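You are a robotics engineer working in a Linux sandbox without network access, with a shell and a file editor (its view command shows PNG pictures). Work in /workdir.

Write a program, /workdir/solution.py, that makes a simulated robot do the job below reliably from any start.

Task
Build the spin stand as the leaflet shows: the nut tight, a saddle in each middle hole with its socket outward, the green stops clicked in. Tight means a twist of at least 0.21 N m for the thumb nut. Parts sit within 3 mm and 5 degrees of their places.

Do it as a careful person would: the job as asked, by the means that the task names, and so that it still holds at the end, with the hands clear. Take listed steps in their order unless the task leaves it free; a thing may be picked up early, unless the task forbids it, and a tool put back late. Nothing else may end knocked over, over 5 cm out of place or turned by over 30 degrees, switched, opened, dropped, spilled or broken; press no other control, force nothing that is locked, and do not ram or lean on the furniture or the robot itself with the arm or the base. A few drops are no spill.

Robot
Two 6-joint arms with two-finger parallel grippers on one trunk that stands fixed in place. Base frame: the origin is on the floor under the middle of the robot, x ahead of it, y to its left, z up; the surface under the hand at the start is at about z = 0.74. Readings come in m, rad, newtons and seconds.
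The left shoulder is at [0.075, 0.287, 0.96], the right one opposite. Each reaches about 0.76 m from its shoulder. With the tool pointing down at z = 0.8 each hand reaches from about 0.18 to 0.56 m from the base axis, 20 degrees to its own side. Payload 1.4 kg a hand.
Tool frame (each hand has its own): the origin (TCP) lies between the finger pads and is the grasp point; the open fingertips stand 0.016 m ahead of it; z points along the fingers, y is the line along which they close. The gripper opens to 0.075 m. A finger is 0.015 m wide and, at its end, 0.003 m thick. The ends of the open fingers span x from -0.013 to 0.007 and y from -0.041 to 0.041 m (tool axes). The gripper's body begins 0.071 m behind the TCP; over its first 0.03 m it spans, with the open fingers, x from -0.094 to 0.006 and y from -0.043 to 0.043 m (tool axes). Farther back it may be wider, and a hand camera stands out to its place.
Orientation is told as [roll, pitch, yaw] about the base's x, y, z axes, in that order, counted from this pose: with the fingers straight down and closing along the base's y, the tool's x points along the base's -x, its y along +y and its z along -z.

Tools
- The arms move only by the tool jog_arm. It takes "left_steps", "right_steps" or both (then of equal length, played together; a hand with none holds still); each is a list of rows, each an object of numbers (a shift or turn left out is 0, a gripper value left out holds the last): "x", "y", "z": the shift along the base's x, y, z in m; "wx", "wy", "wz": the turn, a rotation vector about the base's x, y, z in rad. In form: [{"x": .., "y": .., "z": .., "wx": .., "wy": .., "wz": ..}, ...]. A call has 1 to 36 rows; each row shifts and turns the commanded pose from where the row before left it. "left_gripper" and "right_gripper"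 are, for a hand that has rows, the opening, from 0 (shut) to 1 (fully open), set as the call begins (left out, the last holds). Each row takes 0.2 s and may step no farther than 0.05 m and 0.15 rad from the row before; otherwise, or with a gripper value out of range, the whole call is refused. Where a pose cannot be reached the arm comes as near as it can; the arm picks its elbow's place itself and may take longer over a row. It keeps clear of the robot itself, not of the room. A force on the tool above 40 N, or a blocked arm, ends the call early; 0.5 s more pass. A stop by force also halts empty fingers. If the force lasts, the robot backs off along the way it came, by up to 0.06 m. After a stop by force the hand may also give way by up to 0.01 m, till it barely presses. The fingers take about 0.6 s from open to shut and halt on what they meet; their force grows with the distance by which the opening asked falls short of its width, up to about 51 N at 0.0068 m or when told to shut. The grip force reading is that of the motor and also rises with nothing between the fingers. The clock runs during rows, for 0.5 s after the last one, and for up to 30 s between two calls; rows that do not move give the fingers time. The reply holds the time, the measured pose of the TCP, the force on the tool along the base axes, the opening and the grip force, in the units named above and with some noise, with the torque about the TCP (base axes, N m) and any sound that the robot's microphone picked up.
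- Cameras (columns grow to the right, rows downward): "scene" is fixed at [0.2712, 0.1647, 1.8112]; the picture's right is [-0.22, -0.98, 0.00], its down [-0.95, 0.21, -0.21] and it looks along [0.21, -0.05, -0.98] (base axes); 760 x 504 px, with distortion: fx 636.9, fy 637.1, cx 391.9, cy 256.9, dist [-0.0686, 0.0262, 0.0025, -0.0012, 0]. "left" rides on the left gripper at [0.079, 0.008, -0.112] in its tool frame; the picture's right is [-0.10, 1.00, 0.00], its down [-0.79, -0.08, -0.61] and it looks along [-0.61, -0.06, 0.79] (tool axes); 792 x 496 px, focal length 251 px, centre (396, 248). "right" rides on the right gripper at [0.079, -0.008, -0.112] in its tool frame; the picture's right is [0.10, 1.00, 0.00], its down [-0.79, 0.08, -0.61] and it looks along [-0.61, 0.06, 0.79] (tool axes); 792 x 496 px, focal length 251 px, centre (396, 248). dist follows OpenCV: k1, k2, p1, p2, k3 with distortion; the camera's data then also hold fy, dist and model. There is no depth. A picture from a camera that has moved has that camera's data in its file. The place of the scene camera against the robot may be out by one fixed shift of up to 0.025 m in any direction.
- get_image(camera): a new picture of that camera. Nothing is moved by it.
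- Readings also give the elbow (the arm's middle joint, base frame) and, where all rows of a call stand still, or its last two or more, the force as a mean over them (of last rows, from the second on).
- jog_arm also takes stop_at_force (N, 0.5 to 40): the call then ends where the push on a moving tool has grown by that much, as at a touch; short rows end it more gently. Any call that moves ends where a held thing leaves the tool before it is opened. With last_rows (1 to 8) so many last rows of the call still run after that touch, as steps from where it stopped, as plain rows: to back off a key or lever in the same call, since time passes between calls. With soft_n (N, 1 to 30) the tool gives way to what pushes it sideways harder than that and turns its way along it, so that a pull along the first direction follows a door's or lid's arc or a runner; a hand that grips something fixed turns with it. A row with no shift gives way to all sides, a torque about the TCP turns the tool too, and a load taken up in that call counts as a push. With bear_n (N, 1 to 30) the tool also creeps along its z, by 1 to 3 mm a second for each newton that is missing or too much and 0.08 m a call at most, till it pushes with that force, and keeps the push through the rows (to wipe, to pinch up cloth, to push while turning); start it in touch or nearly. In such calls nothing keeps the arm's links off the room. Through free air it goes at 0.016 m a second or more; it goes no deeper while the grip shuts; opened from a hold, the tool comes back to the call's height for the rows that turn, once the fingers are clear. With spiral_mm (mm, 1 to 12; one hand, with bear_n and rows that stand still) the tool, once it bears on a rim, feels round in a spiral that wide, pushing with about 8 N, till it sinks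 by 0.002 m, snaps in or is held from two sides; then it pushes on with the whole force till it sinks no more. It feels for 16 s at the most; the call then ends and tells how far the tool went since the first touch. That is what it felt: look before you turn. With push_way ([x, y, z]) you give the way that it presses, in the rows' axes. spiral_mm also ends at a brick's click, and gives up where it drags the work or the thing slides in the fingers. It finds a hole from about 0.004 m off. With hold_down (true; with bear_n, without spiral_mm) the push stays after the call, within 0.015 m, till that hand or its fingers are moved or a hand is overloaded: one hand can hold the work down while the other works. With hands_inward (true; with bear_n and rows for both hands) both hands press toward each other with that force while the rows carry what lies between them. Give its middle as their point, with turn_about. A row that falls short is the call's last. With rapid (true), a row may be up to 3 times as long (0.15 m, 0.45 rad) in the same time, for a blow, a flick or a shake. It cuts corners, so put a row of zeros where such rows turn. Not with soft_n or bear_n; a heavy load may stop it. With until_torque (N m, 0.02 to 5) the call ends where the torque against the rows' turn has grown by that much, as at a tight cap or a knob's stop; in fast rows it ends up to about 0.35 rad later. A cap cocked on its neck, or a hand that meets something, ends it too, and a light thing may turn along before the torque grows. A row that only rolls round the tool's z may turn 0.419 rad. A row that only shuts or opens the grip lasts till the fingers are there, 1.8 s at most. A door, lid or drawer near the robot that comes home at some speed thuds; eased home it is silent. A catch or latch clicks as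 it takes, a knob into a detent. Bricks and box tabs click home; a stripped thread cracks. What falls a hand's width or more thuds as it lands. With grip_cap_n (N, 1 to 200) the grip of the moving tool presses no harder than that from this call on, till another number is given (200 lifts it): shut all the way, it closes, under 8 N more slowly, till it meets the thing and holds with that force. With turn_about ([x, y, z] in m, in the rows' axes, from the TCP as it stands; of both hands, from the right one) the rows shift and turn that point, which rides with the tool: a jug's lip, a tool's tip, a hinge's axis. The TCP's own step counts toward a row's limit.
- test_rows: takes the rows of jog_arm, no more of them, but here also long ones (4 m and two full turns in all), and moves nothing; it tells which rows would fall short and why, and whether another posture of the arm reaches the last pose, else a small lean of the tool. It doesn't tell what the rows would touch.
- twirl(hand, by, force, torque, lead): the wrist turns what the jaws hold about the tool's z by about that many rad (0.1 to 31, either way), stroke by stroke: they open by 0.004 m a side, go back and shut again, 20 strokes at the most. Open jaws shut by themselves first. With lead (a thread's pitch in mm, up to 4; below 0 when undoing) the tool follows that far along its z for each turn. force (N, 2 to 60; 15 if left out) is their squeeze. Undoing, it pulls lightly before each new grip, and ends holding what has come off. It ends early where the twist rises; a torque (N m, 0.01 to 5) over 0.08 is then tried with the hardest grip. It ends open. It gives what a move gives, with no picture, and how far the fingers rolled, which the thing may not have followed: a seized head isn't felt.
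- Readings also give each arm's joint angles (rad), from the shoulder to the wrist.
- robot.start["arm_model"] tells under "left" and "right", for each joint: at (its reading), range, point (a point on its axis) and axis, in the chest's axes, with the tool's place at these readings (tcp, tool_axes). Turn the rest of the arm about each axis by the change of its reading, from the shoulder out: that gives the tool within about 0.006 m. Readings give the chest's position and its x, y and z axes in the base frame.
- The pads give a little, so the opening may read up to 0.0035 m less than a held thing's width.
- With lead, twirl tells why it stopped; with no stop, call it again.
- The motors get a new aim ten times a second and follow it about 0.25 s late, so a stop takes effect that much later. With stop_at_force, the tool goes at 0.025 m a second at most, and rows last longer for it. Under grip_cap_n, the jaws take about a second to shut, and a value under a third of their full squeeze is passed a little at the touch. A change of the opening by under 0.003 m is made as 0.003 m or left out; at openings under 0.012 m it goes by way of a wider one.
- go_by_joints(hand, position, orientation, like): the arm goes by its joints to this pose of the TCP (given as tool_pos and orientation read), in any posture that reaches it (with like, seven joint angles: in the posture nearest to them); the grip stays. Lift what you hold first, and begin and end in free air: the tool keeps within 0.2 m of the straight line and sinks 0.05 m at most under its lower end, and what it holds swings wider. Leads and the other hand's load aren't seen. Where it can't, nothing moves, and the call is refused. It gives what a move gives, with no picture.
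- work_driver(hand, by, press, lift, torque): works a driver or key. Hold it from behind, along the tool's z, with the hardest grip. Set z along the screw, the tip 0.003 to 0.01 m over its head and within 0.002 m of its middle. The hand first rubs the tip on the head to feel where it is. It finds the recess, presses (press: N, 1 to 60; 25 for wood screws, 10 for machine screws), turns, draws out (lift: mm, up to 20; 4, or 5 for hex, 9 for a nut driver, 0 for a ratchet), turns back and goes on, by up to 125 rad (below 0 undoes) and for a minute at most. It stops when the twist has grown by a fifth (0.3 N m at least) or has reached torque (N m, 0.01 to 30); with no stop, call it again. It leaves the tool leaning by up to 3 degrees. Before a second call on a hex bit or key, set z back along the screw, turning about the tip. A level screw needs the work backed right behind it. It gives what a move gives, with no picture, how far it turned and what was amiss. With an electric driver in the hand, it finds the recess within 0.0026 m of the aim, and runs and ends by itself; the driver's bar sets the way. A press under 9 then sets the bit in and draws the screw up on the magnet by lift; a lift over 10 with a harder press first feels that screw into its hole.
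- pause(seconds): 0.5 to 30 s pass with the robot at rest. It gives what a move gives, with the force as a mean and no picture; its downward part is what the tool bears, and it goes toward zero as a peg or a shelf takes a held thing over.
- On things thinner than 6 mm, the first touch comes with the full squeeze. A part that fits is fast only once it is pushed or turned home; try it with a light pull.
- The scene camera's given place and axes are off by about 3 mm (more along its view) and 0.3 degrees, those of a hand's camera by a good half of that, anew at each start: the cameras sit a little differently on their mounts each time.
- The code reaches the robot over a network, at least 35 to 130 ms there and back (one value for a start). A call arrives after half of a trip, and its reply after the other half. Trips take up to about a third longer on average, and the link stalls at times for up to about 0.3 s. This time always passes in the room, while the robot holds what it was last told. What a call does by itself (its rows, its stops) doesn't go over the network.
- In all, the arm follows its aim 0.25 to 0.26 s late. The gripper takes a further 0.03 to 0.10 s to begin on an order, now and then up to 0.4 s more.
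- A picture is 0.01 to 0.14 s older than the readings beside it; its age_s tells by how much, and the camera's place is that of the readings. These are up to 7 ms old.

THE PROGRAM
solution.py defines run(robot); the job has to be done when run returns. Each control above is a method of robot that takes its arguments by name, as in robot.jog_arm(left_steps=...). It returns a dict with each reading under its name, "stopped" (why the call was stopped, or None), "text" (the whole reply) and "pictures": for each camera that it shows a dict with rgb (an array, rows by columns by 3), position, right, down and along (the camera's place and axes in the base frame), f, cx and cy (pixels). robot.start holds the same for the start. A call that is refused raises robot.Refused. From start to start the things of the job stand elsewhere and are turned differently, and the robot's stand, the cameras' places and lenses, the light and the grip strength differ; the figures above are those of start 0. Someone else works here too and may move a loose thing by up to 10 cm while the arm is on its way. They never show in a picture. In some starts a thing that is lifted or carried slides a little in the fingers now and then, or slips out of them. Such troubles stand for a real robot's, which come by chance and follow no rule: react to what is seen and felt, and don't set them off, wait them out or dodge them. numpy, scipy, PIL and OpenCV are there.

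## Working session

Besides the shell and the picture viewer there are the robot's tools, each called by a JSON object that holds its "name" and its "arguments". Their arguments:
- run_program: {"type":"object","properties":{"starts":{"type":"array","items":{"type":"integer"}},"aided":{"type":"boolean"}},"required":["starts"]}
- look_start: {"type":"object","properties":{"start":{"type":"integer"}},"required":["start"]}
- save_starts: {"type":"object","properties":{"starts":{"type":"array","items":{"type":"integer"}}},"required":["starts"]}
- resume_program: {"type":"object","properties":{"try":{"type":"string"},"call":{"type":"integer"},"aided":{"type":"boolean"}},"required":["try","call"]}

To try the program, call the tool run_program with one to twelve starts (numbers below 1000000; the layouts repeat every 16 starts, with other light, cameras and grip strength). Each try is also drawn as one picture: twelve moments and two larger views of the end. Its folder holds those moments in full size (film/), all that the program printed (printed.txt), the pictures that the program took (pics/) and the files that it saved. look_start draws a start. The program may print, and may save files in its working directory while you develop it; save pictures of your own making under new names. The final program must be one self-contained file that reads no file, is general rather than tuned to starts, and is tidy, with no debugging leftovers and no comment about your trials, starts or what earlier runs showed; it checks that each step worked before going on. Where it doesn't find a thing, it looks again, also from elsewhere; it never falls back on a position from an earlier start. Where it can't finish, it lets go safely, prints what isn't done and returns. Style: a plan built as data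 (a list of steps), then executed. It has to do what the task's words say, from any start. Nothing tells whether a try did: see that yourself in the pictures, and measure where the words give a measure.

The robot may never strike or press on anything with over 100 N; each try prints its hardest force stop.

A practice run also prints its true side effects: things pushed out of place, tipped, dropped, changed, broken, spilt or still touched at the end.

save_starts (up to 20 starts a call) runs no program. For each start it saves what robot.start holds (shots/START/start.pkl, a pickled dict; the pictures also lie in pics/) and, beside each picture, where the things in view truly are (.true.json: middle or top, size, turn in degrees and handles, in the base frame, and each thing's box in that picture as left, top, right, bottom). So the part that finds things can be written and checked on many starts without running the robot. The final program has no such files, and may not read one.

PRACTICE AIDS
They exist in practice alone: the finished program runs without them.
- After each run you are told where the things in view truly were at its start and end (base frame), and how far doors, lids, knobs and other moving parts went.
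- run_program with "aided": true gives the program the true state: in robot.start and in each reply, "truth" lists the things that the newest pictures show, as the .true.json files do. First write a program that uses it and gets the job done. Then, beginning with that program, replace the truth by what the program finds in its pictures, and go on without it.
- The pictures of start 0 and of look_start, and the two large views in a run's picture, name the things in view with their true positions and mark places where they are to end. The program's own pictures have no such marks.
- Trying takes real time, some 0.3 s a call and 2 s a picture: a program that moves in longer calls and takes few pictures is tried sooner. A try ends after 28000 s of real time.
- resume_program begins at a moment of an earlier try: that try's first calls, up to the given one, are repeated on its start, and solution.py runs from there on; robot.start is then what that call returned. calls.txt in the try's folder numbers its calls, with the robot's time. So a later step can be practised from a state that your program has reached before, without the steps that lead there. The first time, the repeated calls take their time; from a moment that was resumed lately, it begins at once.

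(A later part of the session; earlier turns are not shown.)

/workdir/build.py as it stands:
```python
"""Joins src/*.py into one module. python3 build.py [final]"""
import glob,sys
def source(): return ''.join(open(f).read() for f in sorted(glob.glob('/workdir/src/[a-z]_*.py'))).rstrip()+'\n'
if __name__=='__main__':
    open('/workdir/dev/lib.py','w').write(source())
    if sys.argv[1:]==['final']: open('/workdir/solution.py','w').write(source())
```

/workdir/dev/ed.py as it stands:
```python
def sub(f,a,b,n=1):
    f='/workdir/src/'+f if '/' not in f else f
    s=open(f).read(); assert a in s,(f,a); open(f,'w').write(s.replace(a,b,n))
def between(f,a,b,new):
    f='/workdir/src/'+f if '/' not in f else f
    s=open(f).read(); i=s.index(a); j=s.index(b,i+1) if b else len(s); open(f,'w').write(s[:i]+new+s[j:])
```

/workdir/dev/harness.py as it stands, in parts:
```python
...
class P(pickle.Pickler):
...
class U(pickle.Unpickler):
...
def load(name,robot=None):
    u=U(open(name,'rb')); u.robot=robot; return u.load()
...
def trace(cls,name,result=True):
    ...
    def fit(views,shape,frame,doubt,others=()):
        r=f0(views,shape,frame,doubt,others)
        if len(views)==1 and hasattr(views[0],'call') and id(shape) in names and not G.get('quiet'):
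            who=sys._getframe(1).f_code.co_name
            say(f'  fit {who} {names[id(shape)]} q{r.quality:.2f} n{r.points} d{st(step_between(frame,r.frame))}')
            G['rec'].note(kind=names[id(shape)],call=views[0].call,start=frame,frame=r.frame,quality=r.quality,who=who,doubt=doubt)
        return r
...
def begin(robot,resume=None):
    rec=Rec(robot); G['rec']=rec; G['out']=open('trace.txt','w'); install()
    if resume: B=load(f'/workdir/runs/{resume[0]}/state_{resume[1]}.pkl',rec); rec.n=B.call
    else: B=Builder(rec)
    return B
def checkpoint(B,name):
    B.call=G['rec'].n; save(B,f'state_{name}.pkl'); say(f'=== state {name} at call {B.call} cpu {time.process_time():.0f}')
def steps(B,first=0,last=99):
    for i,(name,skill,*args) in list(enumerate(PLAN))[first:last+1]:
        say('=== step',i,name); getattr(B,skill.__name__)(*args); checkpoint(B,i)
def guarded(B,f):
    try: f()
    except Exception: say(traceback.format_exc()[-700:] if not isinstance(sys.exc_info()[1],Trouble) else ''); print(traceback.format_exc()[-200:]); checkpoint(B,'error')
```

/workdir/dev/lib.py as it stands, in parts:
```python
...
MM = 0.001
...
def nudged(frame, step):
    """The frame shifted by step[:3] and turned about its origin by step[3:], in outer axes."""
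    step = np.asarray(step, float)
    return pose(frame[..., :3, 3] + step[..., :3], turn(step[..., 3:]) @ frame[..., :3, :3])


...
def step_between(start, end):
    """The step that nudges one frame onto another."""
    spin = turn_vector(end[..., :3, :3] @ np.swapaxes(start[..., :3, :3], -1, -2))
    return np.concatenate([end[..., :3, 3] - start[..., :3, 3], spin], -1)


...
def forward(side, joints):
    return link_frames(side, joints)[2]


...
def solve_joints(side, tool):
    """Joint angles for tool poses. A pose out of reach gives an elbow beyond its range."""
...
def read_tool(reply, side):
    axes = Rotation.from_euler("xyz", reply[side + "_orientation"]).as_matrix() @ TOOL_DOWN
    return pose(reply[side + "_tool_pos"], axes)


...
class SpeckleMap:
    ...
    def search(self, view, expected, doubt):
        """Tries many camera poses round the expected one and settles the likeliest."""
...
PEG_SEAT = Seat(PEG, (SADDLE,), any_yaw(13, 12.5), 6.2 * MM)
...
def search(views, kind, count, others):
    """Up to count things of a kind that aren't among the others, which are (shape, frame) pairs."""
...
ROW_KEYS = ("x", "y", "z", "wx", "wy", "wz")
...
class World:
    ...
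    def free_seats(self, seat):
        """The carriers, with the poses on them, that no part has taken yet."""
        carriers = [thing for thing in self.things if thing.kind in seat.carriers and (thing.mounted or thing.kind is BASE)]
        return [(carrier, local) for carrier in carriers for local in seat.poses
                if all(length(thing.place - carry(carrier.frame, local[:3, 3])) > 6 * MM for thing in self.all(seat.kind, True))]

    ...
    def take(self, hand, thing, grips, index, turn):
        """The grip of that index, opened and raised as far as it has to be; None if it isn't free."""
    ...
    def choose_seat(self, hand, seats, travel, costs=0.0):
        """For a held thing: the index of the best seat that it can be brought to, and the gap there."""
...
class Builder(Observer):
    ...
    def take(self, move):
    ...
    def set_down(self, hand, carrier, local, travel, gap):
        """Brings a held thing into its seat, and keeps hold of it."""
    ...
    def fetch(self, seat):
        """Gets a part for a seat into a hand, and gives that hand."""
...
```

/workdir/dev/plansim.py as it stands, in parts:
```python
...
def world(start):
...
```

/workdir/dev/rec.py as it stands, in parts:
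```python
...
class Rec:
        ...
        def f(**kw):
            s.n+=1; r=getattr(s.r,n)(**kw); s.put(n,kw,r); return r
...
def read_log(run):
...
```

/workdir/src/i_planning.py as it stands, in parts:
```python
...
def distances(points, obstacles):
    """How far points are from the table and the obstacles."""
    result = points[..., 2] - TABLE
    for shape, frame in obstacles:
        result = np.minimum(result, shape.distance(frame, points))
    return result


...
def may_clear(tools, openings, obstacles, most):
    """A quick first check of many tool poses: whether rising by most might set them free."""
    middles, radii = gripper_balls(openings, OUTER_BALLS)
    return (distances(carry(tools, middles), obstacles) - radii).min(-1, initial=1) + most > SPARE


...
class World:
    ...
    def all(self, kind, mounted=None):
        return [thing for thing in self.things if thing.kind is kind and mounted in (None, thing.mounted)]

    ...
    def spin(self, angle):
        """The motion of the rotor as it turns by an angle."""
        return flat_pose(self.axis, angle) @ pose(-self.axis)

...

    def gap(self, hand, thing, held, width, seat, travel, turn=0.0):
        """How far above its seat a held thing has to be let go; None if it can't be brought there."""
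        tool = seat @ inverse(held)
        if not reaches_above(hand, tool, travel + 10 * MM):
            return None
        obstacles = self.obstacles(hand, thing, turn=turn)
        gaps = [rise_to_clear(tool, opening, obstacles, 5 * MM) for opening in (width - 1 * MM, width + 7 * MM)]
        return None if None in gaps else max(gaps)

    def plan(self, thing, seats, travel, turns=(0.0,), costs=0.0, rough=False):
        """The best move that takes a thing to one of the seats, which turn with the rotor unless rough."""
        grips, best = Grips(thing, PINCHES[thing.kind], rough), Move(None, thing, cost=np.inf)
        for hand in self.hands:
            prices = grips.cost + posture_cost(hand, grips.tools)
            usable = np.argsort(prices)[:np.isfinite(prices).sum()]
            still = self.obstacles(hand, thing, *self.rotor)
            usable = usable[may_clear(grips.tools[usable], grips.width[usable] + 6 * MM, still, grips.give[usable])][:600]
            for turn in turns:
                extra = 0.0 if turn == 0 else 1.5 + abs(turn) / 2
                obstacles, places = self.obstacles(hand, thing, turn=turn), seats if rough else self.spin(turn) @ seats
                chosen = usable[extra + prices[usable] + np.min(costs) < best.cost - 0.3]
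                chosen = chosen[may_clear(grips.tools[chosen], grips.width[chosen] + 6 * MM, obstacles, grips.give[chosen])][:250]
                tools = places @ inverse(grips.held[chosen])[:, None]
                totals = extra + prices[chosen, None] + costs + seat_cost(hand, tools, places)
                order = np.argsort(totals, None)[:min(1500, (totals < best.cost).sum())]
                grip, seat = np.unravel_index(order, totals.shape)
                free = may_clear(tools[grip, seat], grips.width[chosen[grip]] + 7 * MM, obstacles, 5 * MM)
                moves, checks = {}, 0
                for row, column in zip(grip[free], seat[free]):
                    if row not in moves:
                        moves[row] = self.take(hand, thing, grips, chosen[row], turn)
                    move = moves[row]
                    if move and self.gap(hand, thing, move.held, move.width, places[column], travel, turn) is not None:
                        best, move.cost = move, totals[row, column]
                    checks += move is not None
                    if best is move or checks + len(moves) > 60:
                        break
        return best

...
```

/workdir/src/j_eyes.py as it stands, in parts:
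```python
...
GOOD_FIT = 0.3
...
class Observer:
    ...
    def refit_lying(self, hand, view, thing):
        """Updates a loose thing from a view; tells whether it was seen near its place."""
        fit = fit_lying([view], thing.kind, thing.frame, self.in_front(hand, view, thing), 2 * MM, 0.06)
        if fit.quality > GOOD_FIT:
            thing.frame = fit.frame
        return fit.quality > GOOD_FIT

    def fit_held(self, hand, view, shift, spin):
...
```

View /workdir/tmp/o.png

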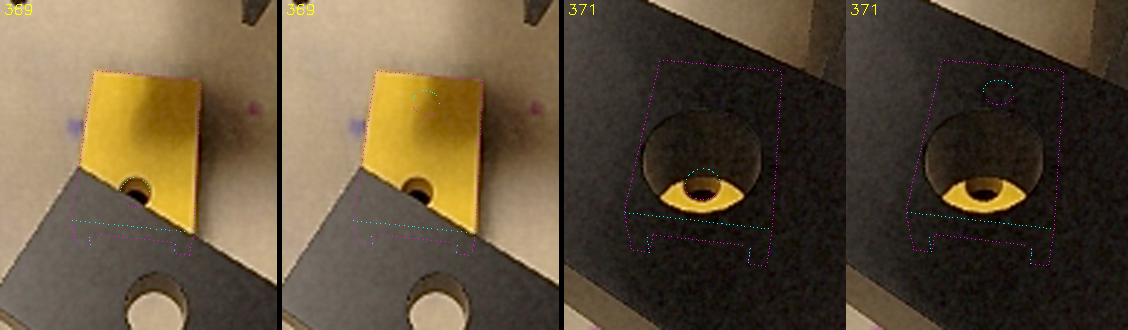

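```bash
cd /workdir; python3 - <<'E'
import sys; sys.path.insert(0,'dev')
from ed import *
sub('i_planning.py','''    def gap(self, hand''','''    def in_sight(self, hand, tools, thing, turn):
        """Whether the camera sees a loose thing past the rotor, from just over these tool poses."""
        part = np.linspace(0.3, 1, 12)[:, None]
        lines = thing.middle + part * ((tools @ hand.errors.eye)[:, None, :3, 3] + 15 * MM * Z - thing.middle)
        rotor = [(other.kind.shape, self.spin(turn) @ other.frame) for other in self.rotor]
        return (distances(lines, rotor) > 5 * MM + 15 * MM * (1 - part[:, 0])).all(-1)

    def gap(self, hand''')
sub('i_planning.py','''                chosen = chosen[may_clear(''','''                chosen = chosen[self.in_sight(hand, grips.tools[chosen], thing, turn)]
                chosen = chosen[may_clear(''')
sub('j_eyes.py','''        if fit.quality > GOOD_FIT:
            thing.frame = fit.frame
        return fit.quality > GOOD_FIT
''','''        if fit.quality > GOOD_FIT:
            thing.frame = fit.frame
        return fit.quality > GOOD_FIT or fit.points < 12
''')
E
python3 build.py; cat > solution.py <<'E'
import sys; sys.path.insert(0,'/workdir/dev')
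from harness import *
def run(robot):
    B=begin(robot,('018_start11',9))
    guarded(B,lambda:steps(B,10,10))
E
```

```text
(no output)
```

{"name": "resume_program", "arguments": {"try": "018_start11", "call": 366}}

```text
start 11: the program ran to its end; ended at 769 s after 27 calls; force stops 0; side effects: none; picture: runs/019_start11/film.png
truly, at the start (base frame, m): bearing ring middle [0.483, -0.165, 0.76], turned -90.0 degrees; ball cage middle [0.553, -0.165, 0.761], turned -90.0 degrees; bearing ring middle [0.483, -0.235, 0.76], turned -90.0 degrees; red hub middle [0.432, 0.327, 0.778], turned 113.0 degrees; silver arm middle [0.622, 0.156, 0.757], turned 95.0 degrees; black arm middle [0.628, -0.208, 0.757], turned -90.0 degrees; clamp disc middle [0.553, -0.235, 0.76], turned -90.0 degrees; yellow saddle middle [0.33, 0.071, 0.749], turned -88.0 degrees; yellow saddle middle [0.438, 0.232, 0.749], turned -50.0 degrees; yellow saddle middle [0.484, 0.108, 0.749], turned 61.0 degrees; yellow saddle middle [0.518, 0.242, 0.749], turned 13.0 degrees; thumb nut middle [0.423, 0.097, 0.746], turned -69.0 degrees; green stop peg middle [0.395, -0.221, 0.748], turned -10.0 degrees; green stop peg middle [0.399, -0.149, 0.748], turned -77.0 degrees; green stop peg middle [0.569, -0.095, 0.748], turned 105.0 degrees; green stop peg middle [0.485, -0.409, 0.748], turned 57.0 degrees
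truly, at the end (base frame, m): bearing ring middle [0.458, -0.04, 0.772], turned -65.0 degrees; red hub middle [0.458, -0.04, 0.822], turned -24.0 degrees; silver arm middle [0.458, -0.04, 0.839], turned 65.0 degrees; black arm middle [0.458, -0.04, 0.839], turned 158.0 degrees; clamp disc middle [0.457, -0.041, 0.846], turned -98.0 degrees; yellow saddle middle [0.33, 0.071, 0.749], turned -88.0 degrees; yellow saddle middle [0.501, 0.051, 0.844], turned 65.0 degrees; yellow saddle middle [0.484, 0.108, 0.749], turned 61.0 degrees; yellow saddle middle [0.518, 0.242, 0.749], turned 13.0 degrees; thumb nut middle [0.458, -0.04, 0.854], turned -74.0 degrees; green stop peg middle [0.395, -0.221, 0.748], turned -10.0 degrees; green stop peg middle [0.399, -0.149, 0.748], turned -77.0 degrees; green stop peg middle [0.569, -0.095, 0.748], turned 105.0 degrees; green stop peg middle [0.485, -0.409, 0.748], turned 57.0 degrees; round foot middle [0.458, -0.04, 0.782], turned -90.0 degrees; spin stand leaflet middle [0.796, -0.065, 0.873], turned -90.0 degrees
```

```bash
cd /workdir; cut -c1-170 runs/019_start11/trace.txt | grep -v "plan \|refit_carrier" | tail -52
```

```text
 370        fit <genexpr> saddle q0.88 n147 d[-0.1  0.2  0.1]mm [-0.1 -0.1  0.2]deg
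 370        fit <genexpr> saddle q0.78 n150 d[-0.1  0.3  0.1]mm [-0.1 -0.1  0.2]deg
 371        align.sink_to l rows9 trail[-1.2  0.3 -1.2] F[-5.6  1.2  1.1] Tz0.04 open44.4
 372      look left hits 37/41 sd0.36 tool [443.3 229.8  33.9] y-50 l-4 r0 vs model [ 0.1 -0.0  0.1]
 372        fit <genexpr> saddle q0.87 n148 d[-0.1  0.1  0.1]mm [-0.1 -0.1 -0.1]deg
 372        fit <genexpr> saddle q0.78 n150 d[-0.1  0.1  0.1]mm [-0.1 -0.1 -0.0]deg
 372      -> [443.7 229.7  35.0] y-50 l-4 r0
 373       glide_to.follow l rows6 trail[0.3 0.3 0.1] F[-2.8  1.4  2.2] Tz0.01 open44.4
 374      take.set_opening l rows1 trail[0.4 0.5 0.1] F[ 0.4 -0.4  2.3] Tz0.06 open31.6
 375    look left hits 34/40 sd0.35 tool [444.4 228.7  20.8] y-50 l-4 r-0 vs model [-0.3 -0.9 -0.1]
 376      glide_to.follow l rows4 trail[ 0.1  0.3 -5.3] F[ 1.1  0.0 -2.2] Tz0.05 open31.6
 376   -> left
 376  set_down left silver arm@[465 -43  94] [ 100.0    0.0 -739.5] y-0 l180 r0 0.0095 0
 376   go left [510.0  49.8 139.1] y64 l-4 r0 0.0316
 377      go.follow l rows31 trail[ 0.0  2.7 -3.6] F[ 3.0 -1.7 -0.1] Tz-0.04 open31.6
 377   align left . [ 1.4  0.0 20.5] 3
 378    look left hits 27/28 sd0.68 tool [508.8  54.3 133.2] y63 l-3 r1 vs model [-0.0  0.2 -0.1]
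 378      fit fit_held saddle q0.79 n147 d[ 0.3  0.3 -0.1]mm [ 0.6 -0.4  0.3]deg
 378      fit fit_held saddle q0.79 n150 d[0.2 0.2 0.1]mm [ 0.4 -0.3  0.2]deg
 379      align.sink_to l rows10 trail[ 0.9 -1.1  0.9] F[ 3.7 -1.4  1.9] Tz0.04 open31.6
 380    look left hits 26/29 sd0.63 tool [509.9  48.5 132.5] y65 l-4 r0 vs model [-0.0  0.1  0.1]
 380      fit fit_held saddle q0.83 n149 d[0.1 0.0 0.3]mm [ 0.2 -0.5 -0.0]deg
 380      fit fit_held saddle q0.84 n148 d[0.2 0.1 0.2]mm [ 0.1 -0.5 -0.0]deg
 381      align.sink_to l rows10 trail[-1.0  0.3 -3.5] F[ 9.9 -4.3  0.8] Tz0.02 open31.2
 382    look left hits 25/28 sd0.62 tool [508.2  50.0 125.0] y65 l-4 r1 vs model [-0.1  0.0 -0.3]
 382      fit fit_held saddle q0.84 n126 d[ 0.4  0.5 -0.4]mm [ 0.8 -0.6  0.3]deg
 382      fit fit_held saddle q0.85 n130 d[0.3 0.3 0.0]mm [ 0.4 -0.5  0.3]deg
 383      align.sink_to l rows11 trail[-1.0  0.8  0.3] F[-3.8  2.2 -1.5] Tz0.05 open31.6
 384    look left hits 26/28 sd0.60 tool [508.0  50.5 129.7] y64 l-4 r1 vs model [-0.2  0.1  0.0]
 384      fit fit_held saddle q0.82 n145 d[ 0.4  0.5 -0.3]mm [ 0.8 -0.6  0.2]deg
 384      fit fit_held saddle q0.84 n152 d[0.3 0.2 0.0]mm [ 0.4 -0.6  0.1]deg
 385      align.sink_to l rows11 trail[-0.9  1.0 -0.7] F[10.3 -4.5 -0.5] Tz0.05 open31.6
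 386    look left hits 26/28 sd0.59 tool [508.2  50.6 128.1] y64 l-4 r1 vs model [-0.1 -0.0 -0.3]
 386      fit fit_held saddle q0.83 n147 d[ 0.3  0.4 -0.1]mm [ 0.6 -0.6  0.2]deg
 386      fit fit_held saddle q0.83 n151 d[0.3 0.2 0.1]mm [ 0.4 -0.5  0.2]deg
 386    -> [509.6  49.9 129.5] y64 l-5 r0
 386   lower left [509.6  49.9 129.5] y64 l-5 r0 0.0105
 387      glide_to.follow l rows9 trail[-1.4 -0.2  2.4] F[ 7.5 -2.6  3.0] Tz0.05 open31.2
 388      glide_to.follow l rows4 trail[-1.0 -0.4  6.5] F[ 4.8 -0.5  7.5] Tz0.04 open31.2
 389      lower.feel_down l rows2 trail[0.0 0.0 0.0] F[0.2 0.8 5.2] Tz0.04 open31.2 stopped=stopped in row 2 (left hand): it sank and bears again, or is held from two sid
 389   height_over left silver arm@[465 -43  94] [ 100.0    0.0 -739.5] y-0 l180 r0
 390    look left hits 27/30 sd0.60 tool [508.1  53.1 114.4] y64 l-6 r-1 vs model [ 0.1 -1.0  0.3]
 390      fit fit_held saddle q0.87 n121 d[0.3 0.3 0.1]mm [ 0.5 -0.6  0.1]deg
 390      fit fit_held saddle q0.89 n123 d[0.2 0.2 0.1]mm [ 0.3 -0.6  0.1]deg
 390    -> 2.828e-05
 390  let_go left
 391     let_go.set_opening l rows1 trail[-2.1  1.0 -2.2] F[ 4.3 -2.2  1.0] Tz-0.01 open38.4
 392     glide_to.follow l rows5 trail[ 1.0  0.0 -2.4] F[-5.0  2.3 -2.0] Tz0.01 open38.4
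 392  check_seated left saddle@[506  48  94]
 393   look left hits 27/29 sd0.62 tool [508.5  53.0 136.7] y64 l-6 r-2 vs model [-0.0 -0.6  0.1]
 393     fit check_seated saddle q0.86 n139 d[0.6 0.4 3.5]mm [-0.1  0.0 -0.1]deg
 393 === state 10 at call 393 cpu 2
```

```bash
cd /workdir; ls runs/019_start11/film; cd dev; python3 ov.py 019_start11 386:c 390:c 393:0 -c 3 -s 360 -p 25; python3 -c "
import cv2; a=cv2.imread('/workdir/runs/019_start11/film.png'); print(a.shape); h=a.shape[0]; cv2.imwrite('/workdir/tmp/f.png',a[int(h*0.55):])"
```

```text
00_709s.png
01_709s.png
02_709s.png
03_748s.png
04_748s.png
05_748s.png
06_748s.png
07_748s.png
08_748s.png
09_769s.png
10_769s.png
11_769s.png
(1000, 1280, 3)
```

View /workdir/tmp/o.png

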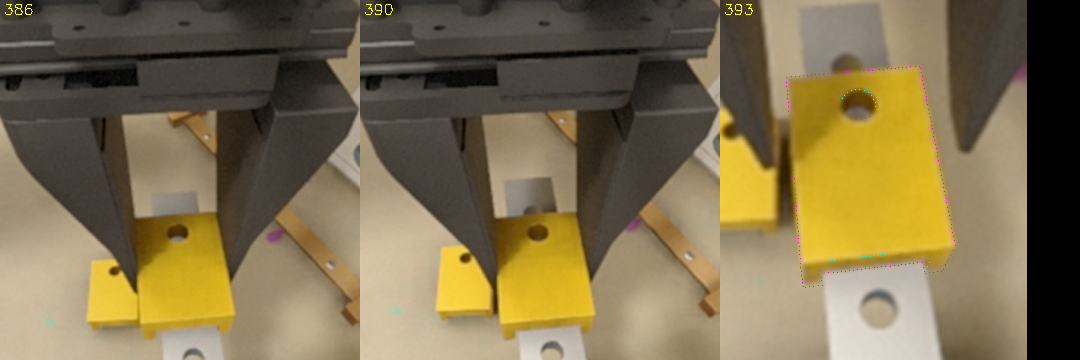

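View /workdir/tmp/f.png

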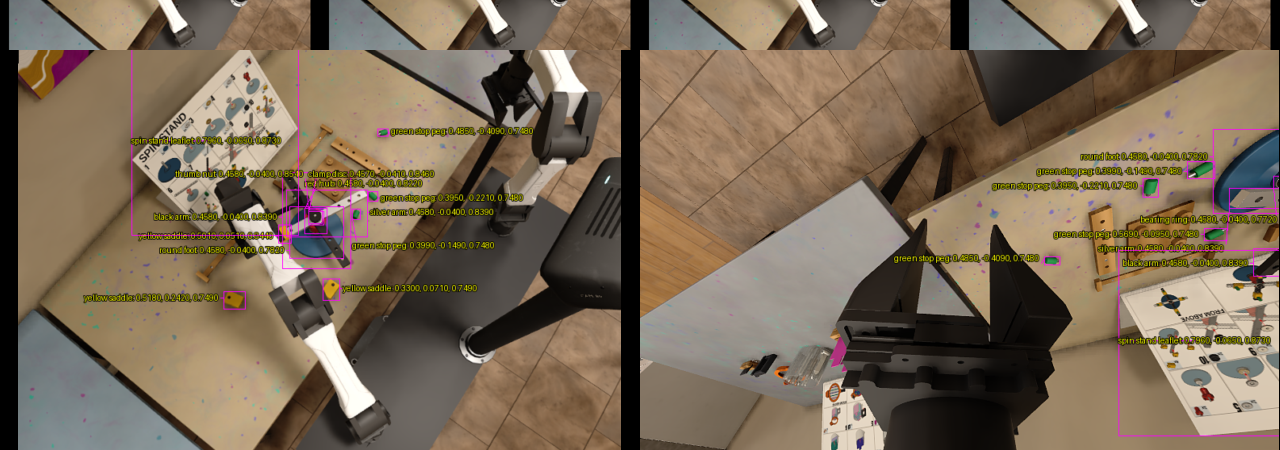

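```bash
cd /workdir; cat > solution.py <<'E'
import sys; sys.path.insert(0,'/workdir/dev')
from harness import *
def run(robot):
    B=begin(robot,('019_start11',10))
    def f():
        steps(B,11,13)
        seat=PEG_SEAT
        hand=B.fetch(seat); thing,free=hand.load,B.world.free_seats(seat)
        index,gap=B.world.choose_seat(hand,np.array([c.frame@l for c,l in free]),seat.travel)
        carrier,local=free[index]; B.c=carrier,local
        checkpoint(B,'held')
        B.set_down(hand,carrier,local,seat.travel,gap)
        checkpoint(B,'in')
    guarded(B,f)
E
```

```text
(no output)
```

{"name": "resume_program", "arguments": {"try": "019_start11", "call": 393}}

```text
start 11: the program ran to its end; ended at 844 s after 36 calls; force stops 0; side effects: cs saddle3 on the floor; cs saddle0 is still touched; picture: runs/020_start11/film.png
truly, at the start (base frame, m): bearing ring middle [0.483, -0.165, 0.76], turned -90.0 degrees; ball cage middle [0.553, -0.165, 0.761], turned -90.0 degrees; bearing ring middle [0.483, -0.235, 0.76], turned -90.0 degrees; red hub middle [0.432, 0.327, 0.778], turned 113.0 degrees; silver arm middle [0.622, 0.156, 0.757], turned 95.0 degrees; black arm middle [0.628, -0.208, 0.757], turned -90.0 degrees; clamp disc middle [0.553, -0.235, 0.76], turned -90.0 degrees; yellow saddle middle [0.33, 0.071, 0.749], turned -88.0 degrees; yellow saddle middle [0.438, 0.232, 0.749], turned -50.0 degrees; yellow saddle middle [0.484, 0.108, 0.749], turned 61.0 degrees; yellow saddle middle [0.518, 0.242, 0.749], turned 13.0 degrees; thumb nut middle [0.423, 0.097, 0.746], turned -69.0 degrees; green stop peg middle [0.395, -0.221, 0.748], turned -10.0 degrees; green stop peg middle [0.399, -0.149, 0.748], turned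 -77.0 degrees; green stop peg middle [0.569, -0.095, 0.748], turned 105.0 degrees; green stop peg middle [0.485, -0.409, 0.748], turned 57.0 degrees
truly, at the end (base frame, m): bearing ring middle [0.459, -0.041, 0.782], turned -51.0 degrees; ball cage middle [0.459, -0.04, 0.777], turned 65.0 degrees; bearing ring middle [0.459, -0.041, 0.772], turned -65.0 degrees; red hub middle [0.459, -0.041, 0.822], turned -6.0 degrees; silver arm middle [0.459, -0.041, 0.839], turned 83.0 degrees; black arm middle [0.459, -0.041, 0.839], turned 176.0 degrees; clamp disc middle [0.458, -0.042, 0.846], turned -80.0 degrees; yellow saddle middle [0.335, 0.066, 0.762], turned -109.0 degrees; yellow saddle middle [0.471, 0.058, 0.844], turned 83.0 degrees; yellow saddle middle [0.484, 0.108, 0.749], turned 61.0 degrees; yellow saddle middle [0.181, 0.452, 0.009], turned -22.0 degrees; thumb nut middle [0.459, -0.041, 0.854], turned -56.0 degrees; green stop peg middle [0.399, -0.149, 0.748], turned -77.0 degrees; green stop peg middle [0.569, -0.095, 0.748], turned 105.0 degrees; green stop peg middle [0.485, -0.409, 0.748], turned 57.0 degrees; round foot middle [0.459, -0.041, 0.782], turned -90.0 degrees
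                           ~~~~~~~~~^^^^^^
  File "/workdir/dev/lib.py", line 1751, in goal
    raise Trouble(f"the {thing.kind.name} is not where it was")
lib.Trouble: the saddle is not where it was
```

```bash
cd /workdir; cat > dev/tr.sh <<'E'
#!/bin/bash
# tr.sh RUN : the outline of a trace
grep -A1 "height_over" /dev/null; awk '/=== state/{next} /=== step|TROUBLE|take \[|turn_rotor|lay_aside|feel_down|stopped=|sound|check_seated .*q0|lower|Error|recover|take.set_opening/{print substr($0,1,150)} /height_over/{h=1} h&&/ -> /{print "       height",$NF; h=0}' /workdir/runs/$1/trace.txt
E
chmod +x dev/tr.sh; dev/tr.sh 020_start11; awk '/state held/,0' runs/020_start11/trace.txt | cut -c1-150
```

```text
 393 === step 11 saddle 2
 393   take [left saddle@[524 242   0] [524.2 240.0  25.0] y-76 l-4 r0 open56 turn0 c1.7]
 403      take.set_opening l rows1 trail[ 0.2 -0.5 -0.4] F[-5.0  1.9  2.5] Tz0.03 open42.8
 414   lower left [372.5  -2.8 133.7] y69 l-4 r0 0.009
       height 0.002296
 420     fit check_seated saddle q0.91 n141 d[-0.5 -1.5 -0.5]mm [ 0.2 -2.1  0.5]deg
 420 === step 12 saddle 3
 420   take [right saddle@[336  68   1] [334.3  70.7  20.7] y92 l-12 r-8 open44 turn0 c1.9]
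 429      TROUBLE the saddle is not where it was
 429     TROUBLE the saddle is not where it was
 429    TROUBLE the saddle is not where it was
 429   TROUBLE the saddle is not where it was
 429  TROUBLE the saddle is not where it was
```

```bash
cd /workdir; awk '$1>=403' runs/020_start11/trace.txt | grep -v "plan \|-> \[" | cut -c1-160 | tail -62; cd dev; python3 ov.py 020_start11 413:c 417:c 420:c 424:f 427:f 429:f -c 3 -s 400
```

```text
 409      align.sink_to l rows11 trail[ 1.4 -2.0  3.3] F[-1.3  1.0  1.2] Tz0.05 open42.8
 410    look left hits 9/12 sd0.88 tool [373.1  -5.2 140.5] y69 l-3 r-0 vs model [0.0 0.1 0.3]
 410      fit fit_held saddle q0.97 n137 d[-0.1 -0.9  2.0]mm [-0.6 -0.5 -0.3]deg
 410      fit fit_held saddle q0.96 n134 d[ 0.2 -0.2  0.6]mm [-0.3 -0.6 -0.3]deg
 410      fit refit_carrier black arm q0.60 n348 d[-0.6 -0.2  0.6]mm [-0.1 -0.2 -0.0]deg
 410      fit refit_carrier black arm q0.61 n348 d[-0.6 -0.2  0.6]mm [-0.1 -0.2  0.0]deg
 411      align.sink_to l rows9 trail[ 0.3 -0.2 -0.5] F[-0.1  0.3  1.3] Tz0.04 open42.8
 412    look left hits 11/14 sd0.83 tool [372.4  -3.8 133.6] y69 l-4 r1 vs model [ 0.0 -0.0  0.3]
 412      fit fit_held saddle q0.96 n136 d[ 0.0 -0.5  1.4]mm [-0.4 -0.3 -0.4]deg
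 412      fit fit_held saddle q0.94 n134 d[ 0.2 -0.1  0.5]mm [-0.3 -0.5 -0.4]deg
 412      fit refit_carrier black arm q0.65 n328 d[-0.6 -0.2  0.6]mm [-0.1 -0.2  0.0]deg
 412      fit refit_carrier black arm q0.65 n330 d[-0.6 -0.1  0.6]mm [-0.1 -0.2 -0.0]deg
 413      align.sink_to l rows9 trail[-0.3  0.4 -1.8] F[-3.6  3.5  1.0] Tz0.05 open42.8
 414    look left hits 11/15 sd0.80 tool [371.3  -2.9 132.1] y68 l-4 r1 vs model [-0.1  0.0  0.2]
 414      fit fit_held saddle q0.94 n136 d[ 0.0 -0.5  1.3]mm [-0.3 -0.3 -0.3]deg
 414      fit fit_held saddle q0.95 n134 d[ 0.2 -0.1  0.5]mm [-0.2 -0.4 -0.3]deg
 414      fit refit_carrier black arm q0.64 n330 d[-0.7 -0.1  0.8]mm [-0.1 -0.3 -0.0]deg
 414      fit refit_carrier black arm q0.63 n330 d[-0.7 -0.1  0.7]mm [-0.1 -0.3  0.0]deg
 414   lower left [372.5  -2.8 133.7] y69 l-4 r0 0.009
 415      glide_to.follow l rows7 trail[0.6 0.2 1.3] F[-1.0 -0.2  2.2] Tz0.04 open42.8
 416      glide_to.follow l rows4 trail[-0.1  0.1  1.4] F[0.7 0.6 2.1] Tz0.03 open42.8
 416   height_over left black arm@[465 -43  94] [-100.0    0.0 -739.5] y180 l180 r0
 417    look left hits 11/14 sd0.79 tool [371.4  -3.6 121.5] y68 l-4 r0 vs model [-0.2 -0.2  0.2]
 417      fit fit_held saddle q0.94 n137 d[-0.1 -0.6  1.5]mm [-0.4 -0.3 -0.3]deg
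 417      fit fit_held saddle q0.93 n134 d[ 0.2 -0.1  0.5]mm [-0.3 -0.5 -0.3]deg
 417      fit refit_carrier black arm q0.66 n314 d[-0.5  0.1  0.8]mm [-0.1 -0.4  0.4]deg
 417      fit refit_carrier black arm q0.67 n314 d[-0.6  0.1  0.9]mm [-0.1 -0.4 -0.0]deg
 417    -> 0.002296
 417  let_go left
 418     let_go.set_opening l rows1 trail[-0.6  0.1  0.9] F[ 0.9 -1.0  3.3] Tz0.02 open50.8
 419     glide_to.follow l rows4 trail[ 0.9 -2.0 -3.0] F[ 0.1 -1.0 -3.1] Tz0.04 open50.8
 419  check_seated left saddle@[372  -6  95]
 420   look left hits 9/12 sd0.83 tool [371.5  -5.5 141.4] y68 l-5 r1 vs model [-0.3 -0.3 -0.3]
 420     fit check_seated saddle q0.91 n141 d[-0.5 -1.5 -0.5]mm [ 0.2 -2.1  0.5]deg
 420 === state 11 at call 420 cpu 2
 420 === step 12 saddle 3
 420 mount saddle
 420  fetch saddle
 420   take [right saddle@[336  68   1] [334.3  70.7  20.7] y92 l-12 r-8 open44 turn0 c1.9]
 420    reach [right saddle@[336  68   1] [334.3  70.7  20.7] y92 l-12 r-8 open44 turn0 c1.9]
 420     go right [334.3  70.7 100.7] y92 l-12 r-8 0.0438
 421        park.follow l rows17 trail[ 3.6 -2.4 -4.0] F[2.9 3.3 1.3] Tz0.05 open50.8
 422        go.follow r rows21 trail[  73.5 -118.7   71.7] F[-6.6 -5.6 -1.4] Tz-0.08 open43.2
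 422     align right . [1.0 0.0 9.5] 2
 423      look right hits 15/17 sd0.67 tool [405.6 -48.7 172.4] y71 l-8 r-6 vs model [-0.3  0.6  0.2]
 423        fit <genexpr> saddle q0.94 n11 d[-0.1  0.1  0.0]mm [-0.0 -0.0 -0.5]deg
 423        fit <genexpr> saddle q0.59 n17 d[0.0 0.2 0.0]mm [-0.0 -0.0 -0.3]deg
 424        align.sink_to r rows23 trail[-15.2 -19.7  13.3] F[-0.4  8.3 14.8] Tz0.02 open43.6
 425      look right hits 10/10 sd0.81 tool [318.4  51.2  52.1] y93 l-18 r-4 vs model [-0.5  0.0  0.2]
 425        fit <genexpr> saddle q0.40 n119 d[ 0.3  0.0 -0.0]mm [-0.0  0.0  1.3]deg
 425        fit <genexpr> saddle q0.43 n119 d[ 0.1  0.1 -0.0]mm [-0.0 -0.0  1.0]deg
 428        align.sink_to r rows79 trail[ 14.1  16.7 -12.4] F[-1.0 -0.9  2.1] Tz0.02 open43.2
 429      look right hits 7/10 sd0.67 tool [337.0  78.1  22.9] y-68 l-10 r-7 vs model [ 0.1  0.0 -0.2]
 429        fit <genexpr> saddle q0.06 n132 d[0.2 0.3 0.0]mm [ 0.0 -0.0  0.6]deg
 429        fit <genexpr> saddle q0.08 n129 d[ 0.2  1.3 -0.0]mm [-0.0 -0.0 -0.4]deg
 429      TROUBLE the saddle is not where it was
 429     TROUBLE the saddle is not where it was
 429    TROUBLE the saddle is not where it was
 429   TROUBLE the saddle is not where it was
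 429  TROUBLE the saddle is not where it was
 429 
 429 === state error at call 429 cpu 3Traceback (most recent call last):
  File "/workdir/dev/ov.py", line 20, in <module>
    c,*k=c.split(':'); c=int(c); v=getview(a.run,V,N,c)
                                   ~~~~~~~^^^^^^^^^^^^^
  File "/workdir/dev/ov.py", line 15, in getview
    n=N[c]; v=View(picture(run,V[c]),n['side']); v.pose=n['pose']; v.tool=n['tool']; v.table_tone=n['tone']; v.gripper=gripper_shape(n['opening']); return v
      ~^^^
KeyError: 413
```

View /workdir/tmp/o.png

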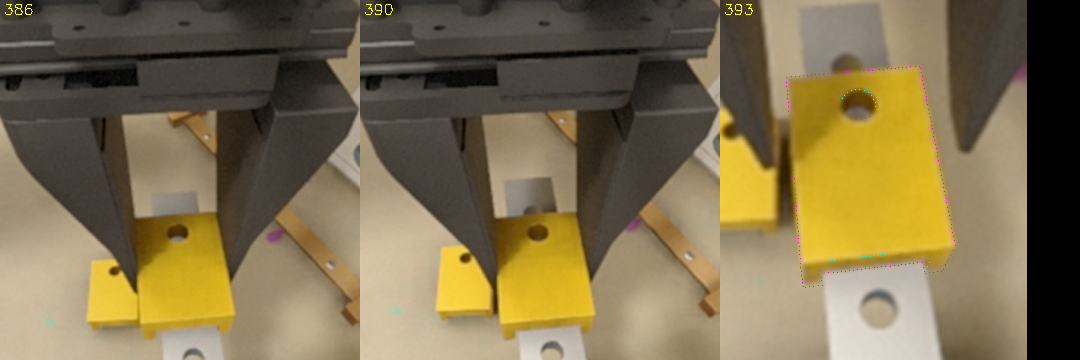

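```bash
cd /workdir; python3 - <<'E'
import sys; sys.path.insert(0,'dev')
from rec import *
from lib import *
np.set_printoptions(precision=3,suppress=True,linewidth=200)
L=read_log('020_start11')
for e in L:
    if e[1]=='jog_arm' and e[0] in (421,422,424):
        print(e[0],[l for l in e[3]['text'].split('\n') if not l.startswith(('chest','left_f','left_t','left_g','right_g','right_to'))])
    if e[0]==421 and e[1]=='jog_arm': T=read_tool(e[3],'right')
    if e[0]==422 and e[1]=='jog_arm':
        for row in e[2]['right_steps']:
            T=nudged(T,[row[k] for k in ROW_KEYS]); print(T[:3,3],solve_joints('right',T))
E
cd dev; python3 ov.py 020_start11 420:f 423:f 425:f -c 3 -s 420
```

```text
421 ['time: 816.5', 'left_orientation: [0.077, -0.008, 0.59]', 'left_opening: 0.0508', 'left_joint angles: [-0.899, 0.026, 0.0, 1.824, 1.26, 1.641, -0.311]', 'left_elbow: [0.0772, 0.321, 1.2239]', 'right_orientation: [-0.016, 0.03, -0.634]', 'right_force: [0.1, 0.2, 0.3]', 'right_opening: 0.0484', 'right_joint angles: [-0.897, 0.031, 0.0, 1.794, 1.339, 1.593, -0.262]', 'right_elbow: [0.0781, -0.3221, 1.2239]', "left joints allow a turn about the tool's z of: [1.745, -2.618]"]
422 ['time: 820.3', 'left_orientation: [0.077, -0.007, 0.579]', 'left_opening: 0.0508', 'left_joint angles: [-0.899, 0.026, 0.0, 1.824, 1.262, 1.642, -0.321]', 'left_elbow: [0.0772, 0.321, 1.2239]', 'right_orientation: [-0.11, 0.161, 1.173]', 'right_force: [-6.6, -5.6, -1.4]', 'right_opening: 0.0432', 'right_joint angles: [0.745, 0.915, 0.0, 0.805, 1.524, 1.738, -0.428]', 'right_elbow: [0.229, -0.1449, 1.1211]', 'right hand out of reach, approached as far as the arm can: row 16 (row 16: joint 4 at its end (1 is at the shoulder); short by 0.012 m and 0.035 rad)', "right joints allow a turn about the tool's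 z of: [0.175, -1.571]"]
[ 0.203 -0.49   0.982] [-0.858  0.053  0.2   -0.227 -0.027  0.267]
[ 0.223 -0.487  0.983] [-0.782  0.095  0.152 -0.216 -0.034  0.275]
[ 0.254 -0.478  0.983] [-0.667  0.159  0.08  -0.201 -0.045  0.286]
[ 0.285 -0.465  0.983] [-0.552  0.222  0.008 -0.186 -0.056  0.298]
[ 0.315 -0.446  0.981] [-0.437  0.286 -0.064 -0.171 -0.067  0.31 ]
[ 0.343 -0.423  0.979] [-0.322  0.349 -0.136 -0.155 -0.078  0.322]
[ 0.368 -0.395  0.976] [-0.208  0.413 -0.208 -0.14  -0.089  0.334]
[ 0.39  -0.363  0.971] [-0.093  0.476 -0.281 -0.124 -0.1    0.346]
[ 0.409 -0.326  0.966] [ 0.021  0.54  -0.353 -0.109 -0.111  0.359]
[ 0.422 -0.287  0.96 ] [ 0.135  0.603 -0.425 -0.094 -0.122  0.371]
[ 0.431 -0.246  0.954] [ 0.248  0.666 -0.497 -0.078 -0.133  0.383]
[ 0.433 -0.204  0.946] [ 0.357  0.727 -0.566 -0.063 -0.144  0.394]
[ 0.431 -0.162  0.938] [ 0.465  0.787 -0.635 -0.048 -0.154  0.406]
[ 0.424 -0.121  0.93 ] [ 0.569  0.845 -0.702 -0.034 -0.164  0.417]
[ 0.411 -0.081  0.922] [ 0.672  0.903 -0.769 -0.019 -0.174  0.428]
[ 0.394 -0.043  0.913] [ 0.772  0.96  -0.834 -0.004 -0.184  0.439]
[ 0.373 -0.007  0.903] [ 0.872  1.017 -0.9    0.01  -0.193  0.45 ]
[0.348 0.026 0.894] [ 0.969  1.072 -0.965  0.025 -0.203  0.46 ]
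[0.319 0.057 0.884] [ 1.067  1.129 -1.031  0.041 -0.212  0.471]
[0.321 0.064 0.857] [ 1.07   1.185 -1.035 -0.011 -0.212  0.47 ]
[0.324 0.069 0.844] [ 1.071  1.21  -1.036 -0.046 -0.212  0.469]
424 ['time: 825.7', 'left_orientation: [0.077, -0.007, 0.579]', 'left_opening: 0.0508', 'left_joint angles: [-0.899, 0.024, 0.0, 1.824, 1.262, 1.642, -0.321]', 'left_elbow: [0.0772, 0.321, 1.2239]', 'right_orientation: [-0.092, 0.314, 1.547]', 'right_force: [-0.4, 8.3, 14.8]', 'right_opening: 0.0436', 'right_joint angles: [1.077, 1.257, 0.0, 0.667, 1.457, 1.794, -0.456]', 'right_elbow: [0.189, -0.061, 1.0419]', "right joints allow a turn about the tool's z of: [2.618, -1.571]"]
```

View /workdir/tmp/o.png

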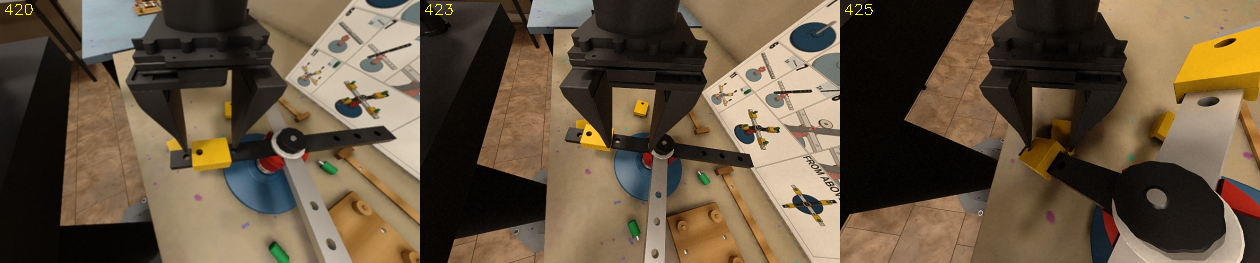

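```bash
cd /workdir; python3 - <<'E'
import sys,glob,os; sys.path.insert(0,'dev')
from rec import *
from lib import *
np.set_printoptions(precision=3,suppress=True,linewidth=200)
st=pickle.load(open('shots/11/start.pkl','rb'))
m=st['arm_model']['right']
for k,v in m.items(): print(k,v if k!='joints' else '\n'.join(map(str,v)))
A=[]
for r in sorted(glob.glob('runs/*/log.pkl')):
    r=r.split('/')[1]
    try: L=read_log(r)
    except Exception as e: continue
    for e in L:
        if e[1]=='jog_arm':
            for h in ('left','right'):
                if h+'_steps' in e[2]: A.append(e[3][h+'_joint angles'])
            for l in e[3]['text'].split('\n'):
                if 'out of reach' in l: print(r,e[0],l[:170],e[3][l.split()[0]+'_joint angles'])
A=np.array(A); print(A.min(0),A.max(0))
E
```

```text
at [0.18291, 0.10716, 0.0, 1.55666, 1.47166, 1.57045, 0.17349]
range [[-2.58309, 3.01942], [-1.53589, 2.05949], [0.0, 0.0], [0.03491, 3.05433], [-1.53589, 1.53589], [0.03491, 3.10669], [-2.05949, 2.05949]]
point [[0.06, -0.3, -0.0409], [0.0797, -0.2963, 0.0], [0.0797, -0.2963, 0.0], [0.1074, -0.2912, 0.2625], [0.3528, -0.2458, 0.2995], [0.3921, -0.2386, 0.2257], [0.3534, -0.2457, 0.1902]]
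axis [[0.0, 0.0, 1.0], [-0.1819, 0.9833, 0.0], [0.0, 0.0, 0.0], [-0.1819, 0.9833, 0.0], [-0.1819, 0.9833, 0.0], [-0.9833, -0.1819, -0.0062], [0.0061, 0.0015, -1.0]]
slides [False, False, False, False, False, False, False]
tcp [0.3102, -0.2459, 0.0589]
tool_axes [[-0.9999, -0.0095, -0.0061], [-0.0095, 1.0, 0.0014], [0.0061, 0.0015, -1.0]]
010_start8 1 right hand out of reach, approached as far as the arm can: row 8 (row 8: joint 4 at its end (1 is at the shoulder); short by 0.009 m and 0.0 rad) [0.082, 0.96, 0.0, 0.634, 1.524, 1.566, 0.089]
020_start11 422 right hand out of reach, approached as far as the arm can: row 16 (row 16: joint 4 at its end (1 is at the shoulder); short by 0.012 m and 0.035 rad) [0.745, 0.915, 0.0, 0.805, 1.524, 1.738, -0.428]
[-0.949 -0.023  0.     0.517  0.131  0.846 -1.904] [1.077 1.265 0.    1.868 1.524 2.004 2.044]
```

```bash
cd /workdir; cat > solution.py <<'E'
import sys; sys.path.insert(0,'/workdir/dev')
from harness import *
np.set_printoptions(precision=3)
def run(robot):
    side='right'; T0=read_tool(robot.start,side); q0=solve_joints(side,T0)
    print(q0,robot.start['right_joint angles'])
    def test(name,a,b,n=30):
        Q=np.linspace(a,b,n); P=forward(side,np.vstack([np.linspace(q0,a,4),Q[1:]]))
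        rows=[dict(zip(ROW_KEYS,map(float,s))) for s in step_between(P[:-1],P[1:])]
        r=robot.test_rows(right_steps=rows); t=r['text']
        import re
        m=re.search(r'row (\d+)',t); print(name,t[:260].replace('\n',' | '),Q[max(int(m.group(1))-3,0)] if m else '')
    test('elbow',[0,1.0,-0.8,-0.6,0,0],[0,1.25,-1.32,-0.6,0,0])
    test('elbow2',[0.5,1.1,-0.8,-0.9,0.3,1],[0.5,1.4,-1.32,-0.7,0.3,1])
    test('j4',[0,0.6,-0.2,-0.25,0,0],[0,0.6,-0.2,0.04,0,0])
    test('j4low',[0,0.9,-0.2,-1.2,0,0],[0,0.9,-0.2,-2.4,0,0])
    test('j5',[0,0.7,-0.2,-0.5,0.6,0],[0,0.7,-0.2,-0.5,1.55,0])
    test('j6',[0,0.7,-0.2,-0.5,0,1.2],[0,0.7,-0.2,-0.5,0,2.2])
    test('j6-',[0,0.7,-0.2,-0.5,0,-1.2],[0,0.7,-0.2,-0.5,0,-2.2])
    test('j1',[0.6,0.7,-0.2,-0.5,0,0],[1.8,0.7,-0.2,-0.5,0,0])
    test('near',[0.5,0.4,0.3,-0.7,0,0],[0.5,0.1,1.0,-1.1,0,0])
E
```

```text
(no output)
```

{"name": "run_program", "arguments": {"starts": [0]}}

```text
start 0: the program ran to its end; ended at 1 s after 9 calls; force stops 0; side effects: none; picture: runs/021_start0/film.png
truly, at the start (base frame, m): bearing ring middle [0.483, -0.065, 0.76], turned -90.0 degrees; ball cage middle [0.553, -0.065, 0.761], turned -90.0 degrees; bearing ring middle [0.483, -0.135, 0.76], turned -90.0 degrees; red hub middle [0.494, 0.33, 0.778], turned 166.0 degrees; silver arm middle [0.649, 0.304, 0.755], turned 96.0 degrees; black arm middle [0.628, -0.108, 0.757], turned -90.0 degrees; clamp disc middle [0.553, -0.135, 0.76], turned -90.0 degrees; yellow saddle middle [0.328, -0.048, 0.749], turned 163.0 degrees; yellow saddle middle [0.336, 0.277, 0.749], turned 12.0 degrees; yellow saddle middle [0.372, 0.18, 0.749], turned 16.0 degrees; yellow saddle middle [0.44, 0.465, 0.749], turned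 5.0 degrees; thumb nut middle [0.365, -0.165, 0.746], turned 49.0 degrees; green stop peg middle [0.581, 0.179, 0.748], turned 82.0 degrees; green stop peg middle [0.4, -0.078, 0.748], turned 47.0 degrees; green stop peg middle [0.446, -0.287, 0.748], turned 71.0 degrees; green stop peg middle [0.531, -0.278, 0.748], turned 154.0 degrees
truly, at the end (base frame, m): bearing ring middle [0.483, -0.065, 0.76], turned -90.0 degrees; ball cage middle [0.553, -0.065, 0.761], turned -90.0 degrees; bearing ring middle [0.483, -0.135, 0.76], turned -90.0 degrees; red hub middle [0.494, 0.33, 0.778], turned 166.0 degrees; silver arm middle [0.649, 0.304, 0.755], turned 96.0 degrees; black arm middle [0.628, -0.108, 0.757], turned -90.0 degrees; clamp disc middle [0.553, -0.135, 0.76], turned -90.0 degrees; yellow saddle middle [0.328, -0.048, 0.749], turned 163.0 degrees; yellow saddle middle [0.336, 0.277, 0.749], turned 12.0 degrees; yellow saddle middle [0.372, 0.18, 0.749], turned 16.0 degrees; yellow saddle middle [0.44, 0.465, 0.749], turned 5.0 degrees; thumb nut middle [0.365, -0.165, 0.746], turned 49.0 degrees; green stop peg middle [0.581, 0.179, 0.748], turned 82.0 degrees; green stop peg middle [0.4, -0.078, 0.748], turned 47.0 degrees; green stop peg middle [0.446, -0.287, 0.748], turned 71.0 degrees; green stop peg middle [0.531, -0.278, 0.748], turned 154.0 degrees
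[ 0.543  0.276  0.013 -0.295 -0.004 -0.533] [0.543, 0.276, 0.0, 1.583, 1.276, 1.573, 0.532]
elbow every row is in reach 
elbow2 every row is in reach 
j4 right hand would fall short: row 27, 28, 29, 30, 31, 32 (row 27: joint 4 at its end (1 is at the shoulder); short by 0.004 m and 0.017 rad; no clear posture reaches the last pose from here; it does with the tool turned by [0.175, -0.192, -0.087] rad about the  [ 0.000  0.600 -0.200 -0.010  0.000  0.000]
j4low every row is in reach 
j5 every row is in reach 
j6 right hand would fall short: row 30, 31, 32 (row 30: joint 6 at its end (1 is at the shoulder); short by 0.003 m and 0.07 rad; no clear posture reaches the last pose from here; it does with the tool turned by [-0.524, 0.087, 0.0] rad about the base axes) [ 0.000  0.700 -0.200 -0.500  0.000  2.131]
j6- right hand would fall short: row 30, 31, 32 (row 30: joint 6 at its end (1 is at the shoulder); short by 0.002 m and 0.07 rad; no clear posture reaches the last pose from here; it does with the tool turned by [0.524, 0.087, 0.0] rad about the base axes) [ 0.000  0.700 -0.200 -0.500  0.000 -2.131]
j1 right hand would fall short: row 7, 8, 9, 10, 11, 12, 13, 14, 15, 16, 17, 18, 19, 20, 21, 22, 23, 24, 25, 26, 27, 28, 29, 30, 31, 32 (row 7: the arm would meet the other arm; short by 0.004 m and 0.017 rad; no clear posture reaches the last pose from here) [ 0.766  0.700 -0.200 -0.500  0.000  0.000]
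near every row is in reach
```

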